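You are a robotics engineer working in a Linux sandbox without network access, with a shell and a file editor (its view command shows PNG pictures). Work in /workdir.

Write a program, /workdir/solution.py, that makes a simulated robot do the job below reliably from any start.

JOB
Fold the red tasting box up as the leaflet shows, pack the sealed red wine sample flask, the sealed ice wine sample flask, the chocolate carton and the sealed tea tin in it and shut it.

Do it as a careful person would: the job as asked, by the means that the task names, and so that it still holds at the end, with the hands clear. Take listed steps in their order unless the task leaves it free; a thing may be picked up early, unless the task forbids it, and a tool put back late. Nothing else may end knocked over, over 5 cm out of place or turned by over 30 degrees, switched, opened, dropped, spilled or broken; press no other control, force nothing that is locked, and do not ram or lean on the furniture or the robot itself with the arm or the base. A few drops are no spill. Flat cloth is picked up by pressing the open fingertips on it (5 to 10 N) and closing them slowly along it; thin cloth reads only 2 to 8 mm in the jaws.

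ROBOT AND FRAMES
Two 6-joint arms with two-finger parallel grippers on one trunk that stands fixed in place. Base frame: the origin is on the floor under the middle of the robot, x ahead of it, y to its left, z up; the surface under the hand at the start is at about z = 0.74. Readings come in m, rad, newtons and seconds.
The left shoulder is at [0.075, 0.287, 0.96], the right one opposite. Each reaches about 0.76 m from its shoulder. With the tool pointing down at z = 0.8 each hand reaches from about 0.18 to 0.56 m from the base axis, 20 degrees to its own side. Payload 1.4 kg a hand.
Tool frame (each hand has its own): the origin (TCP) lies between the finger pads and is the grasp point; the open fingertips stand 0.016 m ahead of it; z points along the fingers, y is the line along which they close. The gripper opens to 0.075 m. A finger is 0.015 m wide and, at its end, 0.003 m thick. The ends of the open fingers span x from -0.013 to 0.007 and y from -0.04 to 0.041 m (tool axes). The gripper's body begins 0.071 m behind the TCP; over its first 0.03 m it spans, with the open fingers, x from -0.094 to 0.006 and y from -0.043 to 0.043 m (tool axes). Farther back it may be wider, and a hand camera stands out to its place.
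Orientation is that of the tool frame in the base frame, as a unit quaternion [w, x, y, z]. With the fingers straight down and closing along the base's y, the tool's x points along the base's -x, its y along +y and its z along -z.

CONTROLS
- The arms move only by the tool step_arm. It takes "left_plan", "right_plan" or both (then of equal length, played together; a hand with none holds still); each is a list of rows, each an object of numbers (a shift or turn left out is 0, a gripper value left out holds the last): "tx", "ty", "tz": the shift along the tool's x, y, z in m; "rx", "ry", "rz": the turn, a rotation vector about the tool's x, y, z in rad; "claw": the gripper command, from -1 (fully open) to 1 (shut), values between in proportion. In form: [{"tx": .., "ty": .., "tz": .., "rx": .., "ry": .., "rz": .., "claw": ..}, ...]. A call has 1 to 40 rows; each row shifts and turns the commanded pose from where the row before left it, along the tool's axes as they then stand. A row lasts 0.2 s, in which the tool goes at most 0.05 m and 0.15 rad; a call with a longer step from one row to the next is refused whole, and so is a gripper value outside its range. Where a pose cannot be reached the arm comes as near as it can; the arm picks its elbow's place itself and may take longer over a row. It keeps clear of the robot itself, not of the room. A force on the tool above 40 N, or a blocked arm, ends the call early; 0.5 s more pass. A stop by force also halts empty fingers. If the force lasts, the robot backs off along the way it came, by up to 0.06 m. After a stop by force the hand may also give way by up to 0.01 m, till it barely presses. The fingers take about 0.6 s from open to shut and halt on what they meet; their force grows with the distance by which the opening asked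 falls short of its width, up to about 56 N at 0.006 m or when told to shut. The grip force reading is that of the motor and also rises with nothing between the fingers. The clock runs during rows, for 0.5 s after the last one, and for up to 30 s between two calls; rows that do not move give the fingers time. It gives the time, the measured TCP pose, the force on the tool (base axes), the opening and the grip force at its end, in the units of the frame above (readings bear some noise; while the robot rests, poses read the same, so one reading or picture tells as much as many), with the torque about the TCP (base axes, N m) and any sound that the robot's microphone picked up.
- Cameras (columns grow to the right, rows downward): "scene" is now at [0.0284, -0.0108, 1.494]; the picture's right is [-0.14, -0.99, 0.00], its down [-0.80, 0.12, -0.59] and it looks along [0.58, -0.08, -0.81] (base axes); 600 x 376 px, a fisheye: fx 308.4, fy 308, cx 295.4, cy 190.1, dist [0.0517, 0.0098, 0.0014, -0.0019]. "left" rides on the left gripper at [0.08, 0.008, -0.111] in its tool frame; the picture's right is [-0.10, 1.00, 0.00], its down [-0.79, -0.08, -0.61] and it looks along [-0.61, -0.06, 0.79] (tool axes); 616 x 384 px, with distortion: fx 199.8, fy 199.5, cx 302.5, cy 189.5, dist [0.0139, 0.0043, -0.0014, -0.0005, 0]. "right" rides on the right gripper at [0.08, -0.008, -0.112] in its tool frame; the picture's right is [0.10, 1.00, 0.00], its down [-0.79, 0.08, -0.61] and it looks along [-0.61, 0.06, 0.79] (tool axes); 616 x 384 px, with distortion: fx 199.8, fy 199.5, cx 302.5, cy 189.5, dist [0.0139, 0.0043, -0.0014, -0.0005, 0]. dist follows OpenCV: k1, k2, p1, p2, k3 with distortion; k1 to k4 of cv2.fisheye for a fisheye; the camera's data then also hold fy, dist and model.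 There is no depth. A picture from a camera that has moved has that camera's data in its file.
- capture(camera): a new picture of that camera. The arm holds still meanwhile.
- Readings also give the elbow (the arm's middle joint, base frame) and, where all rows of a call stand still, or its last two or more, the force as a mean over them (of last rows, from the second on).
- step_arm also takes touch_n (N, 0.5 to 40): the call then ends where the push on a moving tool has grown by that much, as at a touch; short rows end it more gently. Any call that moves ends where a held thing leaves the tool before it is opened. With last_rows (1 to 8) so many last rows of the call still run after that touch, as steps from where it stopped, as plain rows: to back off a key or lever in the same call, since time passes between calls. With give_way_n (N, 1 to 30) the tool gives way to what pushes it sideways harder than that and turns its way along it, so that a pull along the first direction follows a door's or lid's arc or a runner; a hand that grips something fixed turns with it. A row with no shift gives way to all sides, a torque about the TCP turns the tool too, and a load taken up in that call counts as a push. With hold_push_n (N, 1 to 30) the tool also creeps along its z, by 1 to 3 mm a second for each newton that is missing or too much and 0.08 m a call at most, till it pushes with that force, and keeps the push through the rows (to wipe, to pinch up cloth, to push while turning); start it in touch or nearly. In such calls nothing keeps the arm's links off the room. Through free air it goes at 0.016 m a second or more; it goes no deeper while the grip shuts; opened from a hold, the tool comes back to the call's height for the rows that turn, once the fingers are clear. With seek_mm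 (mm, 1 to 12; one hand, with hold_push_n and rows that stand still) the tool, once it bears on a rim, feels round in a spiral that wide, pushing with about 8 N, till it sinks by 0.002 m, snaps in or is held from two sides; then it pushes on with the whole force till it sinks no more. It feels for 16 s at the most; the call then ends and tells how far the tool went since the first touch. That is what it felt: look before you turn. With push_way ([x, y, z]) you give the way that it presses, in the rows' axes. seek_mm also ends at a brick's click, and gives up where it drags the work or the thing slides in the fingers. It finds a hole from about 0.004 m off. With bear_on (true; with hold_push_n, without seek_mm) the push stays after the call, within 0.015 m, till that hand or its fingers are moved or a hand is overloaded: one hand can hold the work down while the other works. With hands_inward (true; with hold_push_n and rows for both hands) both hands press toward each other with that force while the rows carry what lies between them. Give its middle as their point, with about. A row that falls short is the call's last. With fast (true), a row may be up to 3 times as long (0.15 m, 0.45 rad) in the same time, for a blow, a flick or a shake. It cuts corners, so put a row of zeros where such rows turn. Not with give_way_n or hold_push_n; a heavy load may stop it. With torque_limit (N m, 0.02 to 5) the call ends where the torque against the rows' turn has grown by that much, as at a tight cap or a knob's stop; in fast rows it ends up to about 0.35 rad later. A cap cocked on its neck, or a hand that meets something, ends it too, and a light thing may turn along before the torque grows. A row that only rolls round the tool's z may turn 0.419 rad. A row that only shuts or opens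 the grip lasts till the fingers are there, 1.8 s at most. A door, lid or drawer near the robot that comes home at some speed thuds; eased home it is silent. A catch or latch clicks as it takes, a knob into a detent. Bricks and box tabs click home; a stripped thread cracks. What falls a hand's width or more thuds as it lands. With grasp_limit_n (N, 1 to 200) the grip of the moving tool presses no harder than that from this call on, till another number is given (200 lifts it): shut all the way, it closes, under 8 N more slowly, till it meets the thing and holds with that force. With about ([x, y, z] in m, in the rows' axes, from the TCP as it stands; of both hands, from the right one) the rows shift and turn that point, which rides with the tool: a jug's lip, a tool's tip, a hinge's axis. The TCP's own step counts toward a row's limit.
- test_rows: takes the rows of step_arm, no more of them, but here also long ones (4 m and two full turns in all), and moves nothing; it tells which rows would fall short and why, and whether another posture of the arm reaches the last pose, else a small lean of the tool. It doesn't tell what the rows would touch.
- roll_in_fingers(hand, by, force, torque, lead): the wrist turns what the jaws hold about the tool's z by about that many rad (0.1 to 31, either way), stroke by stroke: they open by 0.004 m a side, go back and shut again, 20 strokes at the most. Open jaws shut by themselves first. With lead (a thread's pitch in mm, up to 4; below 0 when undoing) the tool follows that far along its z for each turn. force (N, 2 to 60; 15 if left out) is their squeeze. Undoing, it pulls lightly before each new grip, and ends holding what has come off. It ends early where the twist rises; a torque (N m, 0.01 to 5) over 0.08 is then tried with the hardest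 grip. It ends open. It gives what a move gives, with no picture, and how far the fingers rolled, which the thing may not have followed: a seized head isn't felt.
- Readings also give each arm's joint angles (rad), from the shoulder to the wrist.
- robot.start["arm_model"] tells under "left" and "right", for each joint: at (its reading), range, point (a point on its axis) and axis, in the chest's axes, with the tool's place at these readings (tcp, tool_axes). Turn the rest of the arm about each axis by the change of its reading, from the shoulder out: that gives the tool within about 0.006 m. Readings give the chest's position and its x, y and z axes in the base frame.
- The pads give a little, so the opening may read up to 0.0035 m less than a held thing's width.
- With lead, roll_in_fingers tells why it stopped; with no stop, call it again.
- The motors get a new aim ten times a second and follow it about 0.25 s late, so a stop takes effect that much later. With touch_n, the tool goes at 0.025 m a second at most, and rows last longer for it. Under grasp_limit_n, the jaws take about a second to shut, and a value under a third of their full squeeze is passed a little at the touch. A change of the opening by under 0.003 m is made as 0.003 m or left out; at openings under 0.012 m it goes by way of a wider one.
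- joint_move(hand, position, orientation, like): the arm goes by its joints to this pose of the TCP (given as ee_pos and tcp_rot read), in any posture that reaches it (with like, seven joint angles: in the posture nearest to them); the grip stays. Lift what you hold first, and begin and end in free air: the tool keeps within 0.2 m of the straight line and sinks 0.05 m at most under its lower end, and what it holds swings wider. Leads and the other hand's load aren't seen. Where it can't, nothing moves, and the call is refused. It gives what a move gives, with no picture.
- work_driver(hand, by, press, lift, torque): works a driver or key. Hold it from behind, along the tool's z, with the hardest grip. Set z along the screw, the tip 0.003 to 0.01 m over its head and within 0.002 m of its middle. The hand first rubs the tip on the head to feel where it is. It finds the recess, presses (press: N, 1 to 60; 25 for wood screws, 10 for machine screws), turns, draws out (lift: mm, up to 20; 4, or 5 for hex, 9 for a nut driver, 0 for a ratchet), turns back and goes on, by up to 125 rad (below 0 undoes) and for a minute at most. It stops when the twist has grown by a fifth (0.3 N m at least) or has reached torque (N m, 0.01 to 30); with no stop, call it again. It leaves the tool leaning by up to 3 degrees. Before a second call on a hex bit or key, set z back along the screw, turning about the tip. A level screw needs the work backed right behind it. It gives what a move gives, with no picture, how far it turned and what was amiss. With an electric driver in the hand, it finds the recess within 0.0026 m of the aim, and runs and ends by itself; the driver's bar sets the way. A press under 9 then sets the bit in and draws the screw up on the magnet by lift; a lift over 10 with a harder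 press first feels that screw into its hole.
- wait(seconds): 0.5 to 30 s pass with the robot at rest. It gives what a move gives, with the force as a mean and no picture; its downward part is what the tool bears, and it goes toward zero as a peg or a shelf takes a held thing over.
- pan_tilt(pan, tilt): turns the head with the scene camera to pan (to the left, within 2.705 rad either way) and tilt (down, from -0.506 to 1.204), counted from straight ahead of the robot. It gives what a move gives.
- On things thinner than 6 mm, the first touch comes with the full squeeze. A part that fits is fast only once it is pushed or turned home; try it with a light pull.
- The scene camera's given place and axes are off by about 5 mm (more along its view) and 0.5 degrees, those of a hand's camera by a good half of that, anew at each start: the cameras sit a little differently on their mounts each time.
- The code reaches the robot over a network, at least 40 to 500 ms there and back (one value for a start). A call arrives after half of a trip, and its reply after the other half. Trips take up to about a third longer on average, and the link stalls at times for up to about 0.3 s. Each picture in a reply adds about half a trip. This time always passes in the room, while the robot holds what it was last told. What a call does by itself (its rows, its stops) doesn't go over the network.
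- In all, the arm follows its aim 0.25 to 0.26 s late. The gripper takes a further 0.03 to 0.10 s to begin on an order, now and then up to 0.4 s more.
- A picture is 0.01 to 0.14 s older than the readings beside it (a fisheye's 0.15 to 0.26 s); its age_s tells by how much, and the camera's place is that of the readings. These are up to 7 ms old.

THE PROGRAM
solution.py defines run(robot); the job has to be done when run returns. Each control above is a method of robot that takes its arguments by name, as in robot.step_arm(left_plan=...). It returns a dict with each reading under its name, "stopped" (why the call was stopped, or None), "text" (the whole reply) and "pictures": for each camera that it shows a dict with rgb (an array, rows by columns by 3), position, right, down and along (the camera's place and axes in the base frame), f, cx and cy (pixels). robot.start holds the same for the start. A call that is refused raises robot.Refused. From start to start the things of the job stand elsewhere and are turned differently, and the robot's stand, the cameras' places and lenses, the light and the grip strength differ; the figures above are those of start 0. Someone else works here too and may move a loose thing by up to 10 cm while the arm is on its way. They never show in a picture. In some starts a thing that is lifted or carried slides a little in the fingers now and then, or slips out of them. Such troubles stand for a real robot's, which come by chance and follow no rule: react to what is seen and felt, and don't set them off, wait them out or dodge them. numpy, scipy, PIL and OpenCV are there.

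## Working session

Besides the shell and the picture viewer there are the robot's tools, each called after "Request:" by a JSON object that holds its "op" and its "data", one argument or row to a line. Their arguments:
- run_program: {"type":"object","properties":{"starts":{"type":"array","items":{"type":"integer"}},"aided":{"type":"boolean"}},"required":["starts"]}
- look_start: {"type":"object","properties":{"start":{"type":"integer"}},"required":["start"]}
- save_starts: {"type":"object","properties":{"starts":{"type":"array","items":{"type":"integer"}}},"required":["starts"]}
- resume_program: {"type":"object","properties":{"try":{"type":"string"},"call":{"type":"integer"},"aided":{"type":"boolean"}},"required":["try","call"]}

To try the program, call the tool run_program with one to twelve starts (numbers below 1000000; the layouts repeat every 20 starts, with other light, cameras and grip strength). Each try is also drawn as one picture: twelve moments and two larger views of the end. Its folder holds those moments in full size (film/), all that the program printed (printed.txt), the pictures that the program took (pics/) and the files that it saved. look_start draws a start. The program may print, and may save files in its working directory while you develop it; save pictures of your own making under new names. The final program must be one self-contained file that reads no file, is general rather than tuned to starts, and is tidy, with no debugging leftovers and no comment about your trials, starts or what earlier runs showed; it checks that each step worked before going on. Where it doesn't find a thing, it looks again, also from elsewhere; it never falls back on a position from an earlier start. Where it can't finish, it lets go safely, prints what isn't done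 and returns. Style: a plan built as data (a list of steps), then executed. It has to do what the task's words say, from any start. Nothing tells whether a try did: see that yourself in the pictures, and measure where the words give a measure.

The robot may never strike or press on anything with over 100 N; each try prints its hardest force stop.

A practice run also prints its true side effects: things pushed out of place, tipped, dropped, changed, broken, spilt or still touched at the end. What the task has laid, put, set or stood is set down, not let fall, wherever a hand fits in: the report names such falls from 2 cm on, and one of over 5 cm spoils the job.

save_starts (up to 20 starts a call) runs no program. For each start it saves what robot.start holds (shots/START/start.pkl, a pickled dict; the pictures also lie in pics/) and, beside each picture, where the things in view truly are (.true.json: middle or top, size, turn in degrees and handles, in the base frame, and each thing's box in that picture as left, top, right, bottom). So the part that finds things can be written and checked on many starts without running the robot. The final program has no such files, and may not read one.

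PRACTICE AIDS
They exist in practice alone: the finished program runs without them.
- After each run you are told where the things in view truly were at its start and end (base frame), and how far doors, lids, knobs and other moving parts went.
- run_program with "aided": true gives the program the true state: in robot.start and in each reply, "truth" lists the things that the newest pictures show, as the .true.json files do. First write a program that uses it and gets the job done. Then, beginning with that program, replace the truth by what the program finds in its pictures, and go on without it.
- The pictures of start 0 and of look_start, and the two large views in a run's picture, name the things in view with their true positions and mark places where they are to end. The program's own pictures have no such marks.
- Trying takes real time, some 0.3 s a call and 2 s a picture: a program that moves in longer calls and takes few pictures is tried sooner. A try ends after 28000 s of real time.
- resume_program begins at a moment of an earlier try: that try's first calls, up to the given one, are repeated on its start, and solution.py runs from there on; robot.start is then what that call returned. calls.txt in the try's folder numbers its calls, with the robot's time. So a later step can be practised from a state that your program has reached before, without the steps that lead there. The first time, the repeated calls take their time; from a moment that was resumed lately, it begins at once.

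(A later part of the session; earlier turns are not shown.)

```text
truly, at the end (base frame, m): red tasting box left lid wing middle [0.326, 0.1, 0.772], turned to 88.7 degrees (shut 90.0, open 0.0); red tasting box left side middle [0.324, 0.104, 0.767], turned to 89.3 degrees (shut 90.0, open 0.0); red tasting box right lid wing middle [0.333, -0.105, 0.772], turned to 90.5 degrees (shut 90.0, open 0.0); red tasting box right side middle [0.332, -0.109, 0.767], turned to 89.3 degrees (shut 90.0, open 0.0); red tasting box right front ear middle [0.268, -0.082, 0.767], turned to 89.6 degrees (shut 90.0, open 0.0); red tasting box left front ear middle [0.263, 0.072, 0.767], turned to 89.6 degrees (shut 90.0, open 0.0); red tasting box lid middle [0.333, -0.003, 0.792], turned to 92.6 degrees (shut 90.0, open 0.0); red tasting box wall top middle [0.265, -0.005, 0.793], turned to 91.8 degrees (shut 90.0, open 0.0); red tasting box lid flap middle [0.271, -0.005, 0.768], turned to 87.4 degrees (shut 90.0, open 0.0); red tasting box inner wall middle [0.268, -0.005, 0.767], turned to 87.4 degrees (shut 90.0, open 0.0); red tasting box front wall middle [0.263, -0.005, 0.767], turned to 89.5 degrees (shut 90.0, open 0.0); red tasting box back wall middle [0.393, 0.0, 0.767], turned to 88.7 degrees (shut 90.0, open 0.0)
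truly, parts that move: red tasting box wall top turns from 90 (shut) to 0 (open) degrees: 0 at the start, 0 to 102.7 on the way, 91.8 at the end; red tasting box front wall turns from 90 (shut) to 0 (open) degrees: 0 at the start, 0 to 90.5 on the way, 89.5 at the end; red tasting box inner wall turns from 90 (shut) to 0 (open) degrees: 0 at the start, 0 to 105.4 on the way, 87.4 at the end; red tasting box left front ear turns from 90 (shut) to 0 (open) degrees: -0 at the start, -5 to 148.5 on the way, 89.6 at the end; red tasting box left side turns from 90 (shut) to 0 (open) degrees: -0 at the start, -0 to 140.1 on the way, 89.3 at the end; red tasting box right side turns from 90 (shut) to 0 (open) degrees: -0 at the start, -0 to 139.1 on the way, 89.3 at the end; red tasting box right front ear turns from 90 (shut) to 0 (open) degrees: 0 at the start, -3.2 to 145.9 on the way, 89.6 at the end; red tasting box right back ear turns from 90 (shut) to 0 (open) degrees: 0 at the start, -3.2 to 143.6 on the way, 89.5 at the end
The box is folded, packed and shut.

start 90: the program ran to its end; ended at 887 s after 418 calls; force stops 0; side effects: none; picture: runs/052_start90/film.png
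truly, at the start (base frame, m): red tasting box middle [0.427, -0.125, 0.741], turned -69.0 degrees; sealed red wine sample flask middle [0.336, 0.11, 0.75], turned -90.0 degrees; red tasting box inside top [0.428, -0.125, 0.742], turned -69.0 degrees; sealed ice wine sample flask middle [0.533, 0.137, 0.75], turned 83.0 degrees; chocolate carton middle [0.404, -0.379, 0.75], turned -10.0 degrees; sealed tea tin middle [0.522, -0.326, 0.751], turned 153.0 degrees; red tasting box left front ear middle [0.294, -0.036, 0.741], turned to -0.0 degrees (shut 90.0, open 0.0); red tasting box left side middle [0.379, -0.002, 0.741], turned to 0.0 degrees (shut 90.0, open 0.0); red tasting box left back ear middle [0.463, 0.03, 0.741], turned to 0.0 degrees (shut 90.0, open 0.0); red tasting box front wall middle [0.343, -0.158, 0.741], turned to -0.0 degrees (shut 90.0, open 0.0); red tasting box wall top middle [0.316, -0.169, 0.741], turned to -0.0 degrees (shut 90.0, open 0.0); red tasting box inner wall middle [0.29, -0.179, 0.741], turned to -0.0 degrees (shut 90.0, open 0.0); red tasting box back wall middle [0.512, -0.092, 0.741], turned to -0.0 degrees (shut 90.0, open 0.0); red tasting box left lid wing middle [0.551, 0.055, 0.741], turned to 0.0 degrees (shut 90.0, open 0.0); red tasting box right front ear middle [0.39, -0.281, 0.741], turned to -0.0 degrees (shut 90.0, open 0.0); red tasting box lid middle [0.593, -0.06, 0.741], turned to -0.0 degrees (shut 90.0, open 0.0)
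truly, at the end (base frame, m): red tasting box middle [0.331, 0.0, 0.741], turned -89.0 degrees; red tasting box left lid wing middle [0.328, 0.103, 0.773], turned to 88.6 degrees (shut 90.0, open 0.0); red tasting box left side middle [0.328, 0.107, 0.767], turned to 89.2 degrees (shut 90.0, open 0.0); red tasting box right lid wing middle [0.333, -0.102, 0.773], turned to 90.6 degrees (shut 90.0, open 0.0); red tasting box right side middle [0.333, -0.106, 0.767], turned to 89.2 degrees (shut 90.0, open 0.0); red tasting box left front ear middle [0.266, 0.076, 0.767], turned to 89.6 degrees (shut 90.0, open 0.0); red tasting box right front ear middle [0.27, -0.078, 0.767], turned to 89.6 degrees (shut 90.0, open 0.0); red tasting box lid middle [0.334, 0.001, 0.793], turned to 90.4 degrees (shut 90.0, open 0.0); red tasting box wall top middle [0.268, -0.001, 0.793], turned to 84.4 degrees (shut 90.0, open 0.0); red tasting box lid flap middle [0.273, -0.001, 0.77], turned to 89.9 degrees (shut 90.0, open 0.0); red tasting box inner wall middle [0.271, -0.001, 0.768], turned to 94.8 degrees (shut 90.0, open 0.0); red tasting box front wall middle [0.266, -0.001, 0.767], turned to 89.5 degrees (shut 90.0, open 0.0); red tasting box back wall middle [0.395, 0.002, 0.767], turned to 90.0 degrees (shut 90.0, open 0.0)
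truly, parts that move: red tasting box left front ear turns from 90 (shut) to 0 (open) degrees: -0 at the start, -6.9 to 147.1 on the way, 89.6 at the end; red tasting box left side turns from 90 (shut) to 0 (open) degrees: 0 at the start, 0 to 141.1 on the way, 89.2 at the end; red tasting box left back ear turns from 90 (shut) to 0 (open) degrees: 0 at the start, -6.9 to 149.7 on the way, 89.7 at the end; red tasting box front wall turns from 90 (shut) to 0 (open) degrees: -0 at the start, -0 to 90.5 on the way, 89.5 at the end; red tasting box wall top turns from 90 (shut) to 0 (open) degrees: -0 at the start, -0 to 102.7 on the way, 84.4 at the end; red tasting box inner wall turns from 90 (shut) to 0 (open) degrees: -0 at the start, -0 to 103.2 on the way, 94.8 at the end; red tasting box back wall turns from 90 (shut) to 0 (open) degrees: -0 at the start, -2 to 90.5 on the way, 90 at the end; red tasting box left lid wing turns from 90 (shut) to 0 (open) degrees: 0 at the start, 0 to 148.2 on the way, 88.6 at the end
The box is folded, packed and shut.

start 92: the program ran to its end; ended at 860 s after 391 calls; force stops 0; side effects: none; picture: runs/052_start92/film.png
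truly, at the start (base frame, m): red tasting box middle [0.338, -0.012, 0.741], turned -82.0 degrees; sealed red wine sample flask middle [0.321, 0.216, 0.75], turned -82.0 degrees; red tasting box inside top [0.339, -0.012, 0.742], turned -82.0 degrees; sealed ice wine sample flask middle [0.493, 0.22, 0.75], turned -78.0 degrees; chocolate carton middle [0.377, -0.298, 0.75], turned -161.0 degrees; sealed tea tin middle [0.555, -0.214, 0.751], turned 147.0 degrees; red tasting box left side middle [0.32, 0.119, 0.741], turned to 0.0 degrees (shut 90.0, open 0.0); red tasting box left back ear middle [0.41, 0.131, 0.741], turned to 0.0 degrees (shut 90.0, open 0.0); red tasting box left front ear middle [0.23, 0.106, 0.741], turned to -0.0 degrees (shut 90.0, open 0.0); red tasting box left lid wing middle [0.501, 0.133, 0.741], turned to 0.0 degrees (shut 90.0, open 0.0); red tasting box right front ear middle [0.265, -0.155, 0.741], turned to -0.0 degrees (shut 90.0, open 0.0); red tasting box front wall middle [0.248, -0.024, 0.741], turned to -0.0 degrees (shut 90.0, open 0.0); red tasting box wall top middle [0.22, -0.028, 0.741], turned to -0.0 degrees (shut 90.0, open 0.0); red tasting box back wall middle [0.428, 0.0, 0.741], turned to -0.0 degrees (shut 90.0, open 0.0); red tasting box inner wall middle [0.193, -0.032, 0.741], turned to -0.0 degrees (shut 90.0, open 0.0); red tasting box right side middle [0.356, -0.143, 0.741], turned to 0.0 degrees (shut 90.0, open 0.0)
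truly, at the end (base frame, m): red tasting box right lid wing middle [0.336, -0.095, 0.773], turned to 90.0 degrees (shut 90.0, open 0.0); red tasting box left lid wing middle [0.339, 0.109, 0.773], turned to 91.3 degrees (shut 90.0, open 0.0); red tasting box right side middle [0.333, -0.099, 0.767], turned to 89.4 degrees (shut 90.0, open 0.0); red tasting box left side middle [0.337, 0.114, 0.767], turned to 89.4 degrees (shut 90.0, open 0.0); red tasting box left front ear middle [0.274, 0.086, 0.767], turned to 89.6 degrees (shut 90.0, open 0.0); red tasting box right front ear middle [0.271, -0.068, 0.767], turned to 89.6 degrees (shut 90.0, open 0.0); red tasting box wall top middle [0.272, 0.009, 0.793], turned to 91.2 degrees (shut 90.0, open 0.0); red tasting box lid middle [0.341, 0.007, 0.792], turned to 92.8 degrees (shut 90.0, open 0.0); red tasting box lid flap middle [0.279, 0.008, 0.77], turned to 87.0 degrees (shut 90.0, open 0.0); red tasting box front wall middle [0.27, 0.009, 0.767], turned to 89.5 degrees (shut 90.0, open 0.0); red tasting box back wall middle [0.401, 0.006, 0.767], turned to 87.7 degrees (shut 90.0, open 0.0)
truly, parts that move: red tasting box left side turns from 90 (shut) to 0 (open) degrees: 0 at the start, 0 to 139.3 on the way, 89.4 at the end; red tasting box left back ear turns from 90 (shut) to 0 (open) degrees: 0 at the start, -3.6 to 146.4 on the way, 89.5 at the end; red tasting box left front ear turns from 90 (shut) to 0 (open) degrees: -0 at the start, -3.6 to 147.1 on the way, 89.6 at the end; red tasting box left lid wing turns from 90 (shut) to 0 (open) degrees: 0 at the start, 0 to 152.6 on the way, 91.3 at the end; red tasting box right front ear turns from 90 (shut) to 0 (open) degrees: -0 at the start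, -2.8 to 145.9 on the way, 89.6 at the end; red tasting box front wall turns from 90 (shut) to 0 (open) degrees: -0 at the start, -0 to 90 on the way, 89.5 at the end; red tasting box wall top turns from 90 (shut) to 0 (open) degrees: -0 at the start, -0 to 99.6 on the way, 91.2 at the end; red tasting box back wall turns from 90 (shut) to 0 (open) degrees: -0 at the start, -2 to 90.5 on the way, 87.7 at the end
The box is folded, packed and shut.

start 93: the program ran to its end; ended at 963 s after 448 calls; force stops 0; side effects: none; picture: runs/052_start93/film.png
truly, at the start (base frame, m): red tasting box middle [0.441, -0.067, 0.741], turned -57.0 degrees; sealed red wine sample flask middle [0.291, 0.151, 0.75], turned -84.0 degrees; red tasting box inside top [0.442, -0.066, 0.742], turned -57.0 degrees; sealed ice wine sample flask middle [0.463, 0.182, 0.75], turned -120.0 degrees; chocolate carton middle [0.388, -0.386, 0.75], turned -143.0 degrees; sealed tea tin middle [0.483, -0.329, 0.751], turned 63.0 degrees; red tasting box left side middle [0.37, 0.044, 0.741], turned to 0.0 degrees (shut 90.0, open 0.0); red tasting box left front ear middle [0.293, -0.005, 0.741], turned to -0.0 degrees (shut 90.0, open 0.0); red tasting box left back ear middle [0.446, 0.093, 0.741], turned to 0.0 degrees (shut 90.0, open 0.0); red tasting box inner wall middle [0.318, -0.146, 0.741], turned to -0.0 degrees (shut 90.0, open 0.0); red tasting box wall top middle [0.341, -0.131, 0.741], turned to -0.0 degrees (shut 90.0, open 0.0); red tasting box front wall middle [0.365, -0.116, 0.741], turned to -0.0 degrees (shut 90.0, open 0.0); red tasting box left lid wing middle [0.528, 0.134, 0.741], turned to 0.0 degrees (shut 90.0, open 0.0); red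 tasting box back wall middle [0.518, -0.018, 0.741], turned to -0.0 degrees (shut 90.0, open 0.0); red tasting box right front ear middle [0.436, -0.227, 0.741], turned to -0.0 degrees (shut 90.0, open 0.0); red tasting box lid middle [0.591, 0.029, 0.741], turned to -0.0 degrees (shut 90.0, open 0.0)
truly, at the end (base frame, m): red tasting box middle [0.293, -0.003, 0.741], turned -89.0 degrees; sealed red wine sample flask middle [0.292, 0.063, 0.752], turned -90.0 degrees; red tasting box inside top [0.294, -0.003, 0.742], turned -89.0 degrees; sealed ice wine sample flask middle [0.293, 0.013, 0.752], turned -89.0 degrees; chocolate carton middle [0.275, -0.055, 0.752], turned 0.0 degrees; sealed tea tin middle [0.329, -0.047, 0.753], turned 64.0 degrees; red tasting box left side middle [0.292, 0.103, 0.767], turned to 89.4 degrees (shut 90.0, open 0.0); red tasting box right side middle [0.294, -0.109, 0.767], turned to 89.4 degrees (shut 90.0, open 0.0); red tasting box left lid wing middle [0.438, 0.101, 0.815], turned to 90.6 degrees (shut 90.0, open 0.0); red tasting box right lid wing middle [0.44, -0.105, 0.815], turned to 88.8 degrees (shut 90.0, open 0.0); red tasting box left back ear middle [0.356, 0.076, 0.767], turned to 87.7 degrees (shut 90.0, open 0.0); red tasting box right back ear middle [0.359, -0.081, 0.767], turned to 84.1 degrees (shut 90.0, open 0.0)
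truly, parts that move: red tasting box left side turns from 90 (shut) to 0 (open) degrees: 0 at the start, 0 to 141.2 on the way, 89.4 at the end; red tasting box left front ear turns from 90 (shut) to 0 (open) degrees: -0 at the start, -7.1 to 148.3 on the way, 89.6 at the end; red tasting box left back ear turns from 90 (shut) to 0 (open) degrees: 0 at the start, -7.1 to 149.8 on the way, 87.7 at the end; red tasting box inner wall turns from 90 (shut) to 0 (open) degrees: -0 at the start, -0 to 107.4 on the way, 85.5 at the end; red tasting box wall top turns from 90 (shut) to 0 (open) degrees: -0 at the start, -0 to 100.3 on the way, 93.7 at the end; red tasting box front wall turns from 90 (shut) to 0 (open) degrees: -0 at the start, -0 to 90.3 on the way, 89.5 at the end; red tasting box left lid wing turns from 90 (shut) to 0 (open) degrees: 0 at the start, 0 to 151.4 on the way, 90.6 at the end; red tasting box back wall turns from 90 (shut) to 0 (open) degrees: -0 at the start, -1.7 to 84.9 on the way, 60.7 at the end
Could not shut the lid: the box does not look as it should.
Not done: shut the lid

start 95: the program ran to its end; ended at 896 s after 424 calls; force stops 0; side effects: none; picture: runs/052_start95/film.png
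truly, at the start (base frame, m): red tasting box middle [0.419, 0.036, 0.741], turned -60.0 degrees; sealed red wine sample flask middle [0.332, 0.222, 0.75], turned -106.0 degrees; red tasting box inside top [0.42, 0.037, 0.742], turned -60.0 degrees; sealed ice wine sample flask middle [0.575, 0.229, 0.752], turned 56.0 degrees; chocolate carton middle [0.321, -0.226, 0.75], turned -74.0 degrees; sealed tea tin middle [0.532, -0.276, 0.751], turned 152.0 degrees; red tasting box left side middle [0.353, 0.151, 0.741], turned to 0.0 degrees (shut 90.0, open 0.0); red tasting box left back ear middle [0.431, 0.195, 0.741], turned to 0.0 degrees (shut 90.0, open 0.0); red tasting box left front ear middle [0.274, 0.105, 0.741], turned to 0.0 degrees (shut 90.0, open 0.0); red tasting box back wall middle [0.498, 0.081, 0.741], turned to -0.0 degrees (shut 90.0, open 0.0); red tasting box left lid wing middle [0.515, 0.232, 0.741], turned to 0.0 degrees (shut 90.0, open 0.0); red tasting box inner wall middle [0.291, -0.037, 0.741], turned to -0.0 degrees (shut 90.0, open 0.0); red tasting box front wall middle [0.34, -0.009, 0.741], turned to -0.0 degrees (shut 90.0, open 0.0); red tasting box wall top middle [0.316, -0.023, 0.741], turned to -0.0 degrees (shut 90.0, open 0.0); red tasting box lid middle [0.573, 0.124, 0.741], turned to -0.0 degrees (shut 90.0, open 0.0); red tasting box right front ear middle [0.405, -0.124, 0.741], turned to -0.0 degrees (shut 90.0, open 0.0)
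truly, at the end (base frame, m): red tasting box right lid wing middle [0.333, -0.104, 0.772], turned to 90.7 degrees (shut 90.0, open 0.0); red tasting box right side middle [0.33, -0.108, 0.767], turned to 89.4 degrees (shut 90.0, open 0.0); red tasting box left lid wing middle [0.331, 0.101, 0.772], turned to 90.1 degrees (shut 90.0, open 0.0); red tasting box left side middle [0.328, 0.105, 0.767], turned to 89.4 degrees (shut 90.0, open 0.0); red tasting box right front ear middle [0.268, -0.079, 0.767], turned to 89.6 degrees (shut 90.0, open 0.0); red tasting box left front ear middle [0.266, 0.075, 0.767], turned to 89.6 degrees (shut 90.0, open 0.0); red tasting box lid middle [0.335, -0.001, 0.792], turned to 93.1 degrees (shut 90.0, open 0.0); red tasting box wall top middle [0.267, -0.002, 0.793], turned to 92.6 degrees (shut 90.0, open 0.0); red tasting box lid flap middle [0.273, -0.002, 0.769], turned to 86.7 degrees (shut 90.0, open 0.0); red tasting box inner wall middle [0.27, -0.002, 0.767], turned to 86.6 degrees (shut 90.0, open 0.0); red tasting box front wall middle [0.264, -0.002, 0.767], turned to 89.5 degrees (shut 90.0, open 0.0); red tasting box back wall middle [0.395, -0.001, 0.767], turned to 87.7 degrees (shut 90.0, open 0.0)
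truly, parts that move: red tasting box left side turns from 90 (shut) to 0 (open) degrees: 0 at the start, 0 to 139.1 on the way, 89.4 at the end; red tasting box left back ear turns from 90 (shut) to 0 (open) degrees: 0 at the start, -3.2 to 149.9 on the way, 89.5 at the end; red tasting box left front ear turns from 90 (shut) to 0 (open) degrees: 0 at the start, -3.2 to 147.7 on the way, 89.6 at the end; red tasting box back wall turns from 90 (shut) to 0 (open) degrees: -0 at the start, -1.8 to 90.5 on the way, 87.7 at the end; red tasting box left lid wing turns from 90 (shut) to 0 (open) degrees: 0 at the start, 0 to 150.6 on the way, 90.1 at the end; red tasting box inner wall turns from 90 (shut) to 0 (open) degrees: -0 at the start, -0 to 104.1 on the way, 86.6 at the end; red tasting box front wall turns from 90 (shut) to 0 (open) degrees: -0 at the start, -0 to 90.5 on the way, 89.5 at the end; red tasting box wall top turns from 90 (shut) to 0 (open) degrees: -0 at the start, -0 to 102.5 on the way, 92.6 at the end
The box is folded, packed and shut.

start 97: the program ran to its end; ended at 916 s after 422 calls; force stops 0; side effects: none; picture: runs/052_start97/film.png
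truly, at the start (base frame, m): red tasting box middle [0.275, 0.065, 0.741], turned -84.0 degrees; sealed red wine sample flask middle [0.259, 0.29, 0.75], turned -95.0 degrees; red tasting box inside top [0.277, 0.065, 0.742], turned -84.0 degrees; sealed ice wine sample flask middle [0.457, 0.313, 0.75], turned -57.0 degrees; chocolate carton middle [0.422, -0.259, 0.75], turned 121.0 degrees; sealed tea tin middle [0.232, -0.154, 0.751], turned -158.0 degrees; red tasting box left back ear middle [0.351, 0.206, 0.741], turned to 0.0 degrees (shut 90.0, open 0.0); red tasting box right side middle [0.29, -0.066, 0.741], turned to 0.0 degrees (shut 90.0, open 0.0); red tasting box right front ear middle [0.199, -0.076, 0.741], turned to -0.0 degrees (shut 90.0, open 0.0); red tasting box left side middle [0.261, 0.196, 0.741], turned to 0.0 degrees (shut 90.0, open 0.0); red tasting box left lid wing middle [0.442, 0.206, 0.741], turned to 0.0 degrees (shut 90.0, open 0.0); red tasting box right back ear middle [0.379, -0.056, 0.741], turned to 0.0 degrees (shut 90.0, open 0.0); red tasting box front wall middle [0.185, 0.055, 0.741], turned to -0.0 degrees (shut 90.0, open 0.0); red tasting box back wall middle [0.366, 0.075, 0.741], turned to -0.0 degrees (shut 90.0, open 0.0); red tasting box wall top middle [0.157, 0.052, 0.741], turned to -0.0 degrees (shut 90.0, open 0.0); red tasting box inner wall middle [0.129, 0.049, 0.741], turned to -0.0 degrees (shut 90.0, open 0.0)
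truly, at the end (base frame, m): red tasting box left side middle [0.325, 0.097, 0.767], turned to 89.5 degrees (shut 90.0, open 0.0); red tasting box left lid wing middle [0.328, 0.093, 0.771], turned to 90.0 degrees (shut 90.0, open 0.0); red tasting box right side middle [0.337, -0.115, 0.767], turned to 89.5 degrees (shut 90.0, open 0.0); red tasting box right lid wing middle [0.34, -0.111, 0.771], turned to 91.3 degrees (shut 90.0, open 0.0); red tasting box right front ear middle [0.273, -0.09, 0.767], turned to 89.6 degrees (shut 90.0, open 0.0); red tasting box left front ear middle [0.264, 0.064, 0.767], turned to 89.6 degrees (shut 90.0, open 0.0); red tasting box lid middle [0.336, -0.009, 0.79], turned to 94.3 degrees (shut 90.0, open 0.0); red tasting box wall top middle [0.269, -0.013, 0.793], turned to 93.9 degrees (shut 90.0, open 0.0); red tasting box inner wall middle [0.271, -0.013, 0.767], turned to 85.3 degrees (shut 90.0, open 0.0); red tasting box lid flap middle [0.275, -0.013, 0.766], turned to 85.6 degrees (shut 90.0, open 0.0); red tasting box front wall middle [0.266, -0.013, 0.767], turned to 89.5 degrees (shut 90.0, open 0.0); red tasting box back wall middle [0.396, -0.006, 0.767], turned to 88.1 degrees (shut 90.0, open 0.0)
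truly, parts that move: red tasting box left back ear turns from 90 (shut) to 0 (open) degrees: 0 at the start, -6.9 to 149.6 on the way, 89.5 at the end; red tasting box right side turns from 90 (shut) to 0 (open) degrees: 0 at the start, 0 to 138.7 on the way, 89.5 at the end; red tasting box right front ear turns from 90 (shut) to 0 (open) degrees: -0 at the start, -2.6 to 148.2 on the way, 89.6 at the end; red tasting box left side turns from 90 (shut) to 0 (open) degrees: 0 at the start, 0 to 141.1 on the way, 89.5 at the end; red tasting box left lid wing turns from 90 (shut) to 0 (open) degrees: 0 at the start, 0 to 150.6 on the way, 90 at the end; red tasting box right back ear turns from 90 (shut) to 0 (open) degrees: 0 at the start, -2.5 to 143.4 on the way, 89.5 at the end; red tasting box front wall turns from 90 (shut) to 0 (open) degrees: -0 at the start, -0 to 90.5 on the way, 89.5 at the end; red tasting box back wall turns from 90 (shut) to 0 (open) degrees: -0 at the start, -1.7 to 90.5 on the way, 88.1 at the end
The box is folded, packed and shut.

start 99: the program ran to its end; ended at 868 s after 387 calls; force stops 0; side effects: none; picture: runs/052_start99/film.png
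truly, at the start (base frame, m): red tasting box middle [0.449, -0.039, 0.741], turned -116.0 degrees; sealed red wine sample flask middle [0.289, 0.16, 0.75], turned -73.0 degrees; red tasting box inside top [0.45, -0.039, 0.742], turned -116.0 degrees; sealed ice wine sample flask middle [0.484, 0.166, 0.75], turned -108.0 degrees; chocolate carton middle [0.383, -0.337, 0.75], turned 176.0 degrees; sealed tea tin middle [0.511, -0.335, 0.751], turned 56.0 degrees; red tasting box inner wall middle [0.317, 0.025, 0.741], turned to -0.0 degrees (shut 90.0, open 0.0); red tasting box wall top middle [0.342, 0.013, 0.741], turned to -0.0 degrees (shut 90.0, open 0.0); red tasting box front wall middle [0.367, 0.0, 0.741], turned to -0.0 degrees (shut 90.0, open 0.0); red tasting box right front ear middle [0.309, -0.118, 0.741], turned to -0.0 degrees (shut 90.0, open 0.0); red tasting box left front ear middle [0.424, 0.119, 0.741], turned to -0.0 degrees (shut 90.0, open 0.0); red tasting box right side middle [0.392, -0.158, 0.741], turned to 0.0 degrees (shut 90.0, open 0.0); red tasting box left side middle [0.506, 0.08, 0.741], turned to 0.0 degrees (shut 90.0, open 0.0); red tasting box back wall middle [0.531, -0.078, 0.741], turned to -0.0 degrees (shut 90.0, open 0.0); red tasting box right back ear middle [0.473, -0.197, 0.741], turned to 0.0 degrees (shut 90.0, open 0.0); red tasting box left back ear middle [0.587, 0.041, 0.741], turned to 0.0 degrees (shut 90.0, open 0.0)
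truly, at the end (base frame, m): red tasting box left lid wing middle [0.33, 0.101, 0.77], turned to 89.0 degrees (shut 90.0, open 0.0); red tasting box left side middle [0.329, 0.104, 0.767], turned to 89.4 degrees (shut 90.0, open 0.0); red tasting box right side middle [0.332, -0.108, 0.767], turned to 89.4 degrees (shut 90.0, open 0.0); red tasting box right lid wing middle [0.333, -0.104, 0.77], turned to 90.3 degrees (shut 90.0, open 0.0); red tasting box left front ear middle [0.267, 0.074, 0.767], turned to 89.6 degrees (shut 90.0, open 0.0); red tasting box right front ear middle [0.269, -0.08, 0.767], turned to 89.6 degrees (shut 90.0, open 0.0); red tasting box lid middle [0.334, -0.002, 0.79], turned to 92.7 degrees (shut 90.0, open 0.0); red tasting box wall top middle [0.268, -0.003, 0.793], turned to 92.2 degrees (shut 90.0, open 0.0); red tasting box inner wall middle [0.271, -0.003, 0.767], turned to 87.0 degrees (shut 90.0, open 0.0); red tasting box lid flap middle [0.273, -0.003, 0.765], turned to 87.5 degrees (shut 90.0, open 0.0); red tasting box front wall middle [0.266, -0.003, 0.767], turned to 89.5 degrees (shut 90.0, open 0.0); red tasting box back wall middle [0.395, -0.001, 0.767], turned to 90.0 degrees (shut 90.0, open 0.0)
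truly, parts that move: red tasting box inner wall turns from 90 (shut) to 0 (open) degrees: -0 at the start, -0 to 106.7 on the way, 87 at the end; red tasting box wall top turns from 90 (shut) to 0 (open) degrees: -0 at the start, -0 to 101.5 on the way, 92.2 at the end; red tasting box front wall turns from 90 (shut) to 0 (open) degrees: -0 at the start, -0 to 90.2 on the way, 89.5 at the end; red tasting box right front ear turns from 90 (shut) to 0 (open) degrees: -0 at the start, -3.4 to 148.2 on the way, 89.6 at the end; red tasting box left front ear turns from 90 (shut) to 0 (open) degrees: -0 at the start, -4 to 147.6 on the way, 89.6 at the end; red tasting box right side turns from 90 (shut) to 0 (open) degrees: 0 at the start, 0 to 139.2 on the way, 89.4 at the end; red tasting box left side turns from 90 (shut) to 0 (open) degrees: 0 at the start, 0 to 139.6 on the way, 89.4 at the end; red tasting box back wall turns from 90 (shut) to 0 (open) degrees: -0 at the start, -1.7 to 90.5 on the way, 90 at the end
The box is folded, packed and shut.
```

```bash
cd /workdir; ls; ls runs | tail -30; wc -l src/*.py solution.py
```

```text
__pycache__
dev
old
pics
runs
shots
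solution.py
src
start0
view
050_start50
050_start51
050_start52
050_start53
050_start54
050_start57
051_start60
051_start65
051_start66
051_start67
051_start68
051_start69
051_start71
051_start74
051_start75
051_start76
051_start77
051_start78
052_start80
052_start81
052_start82
052_start83
052_start84
052_start89
052_start90
052_start92
052_start93
052_start95
052_start97
052_start99
    77 src/a_math.py
   119 src/b_arm.py
   125 src/c_box.py
   285 src/d_see.py
   129 src/d_things.py
   237 src/e_rig.py
   200 src/f_steps.py
   356 src/g_fold.py
   146 src/h_lid.py
   156 src/i_pack.py
   101 src/z_run.py
  1907 solution.py
  3838 total
```

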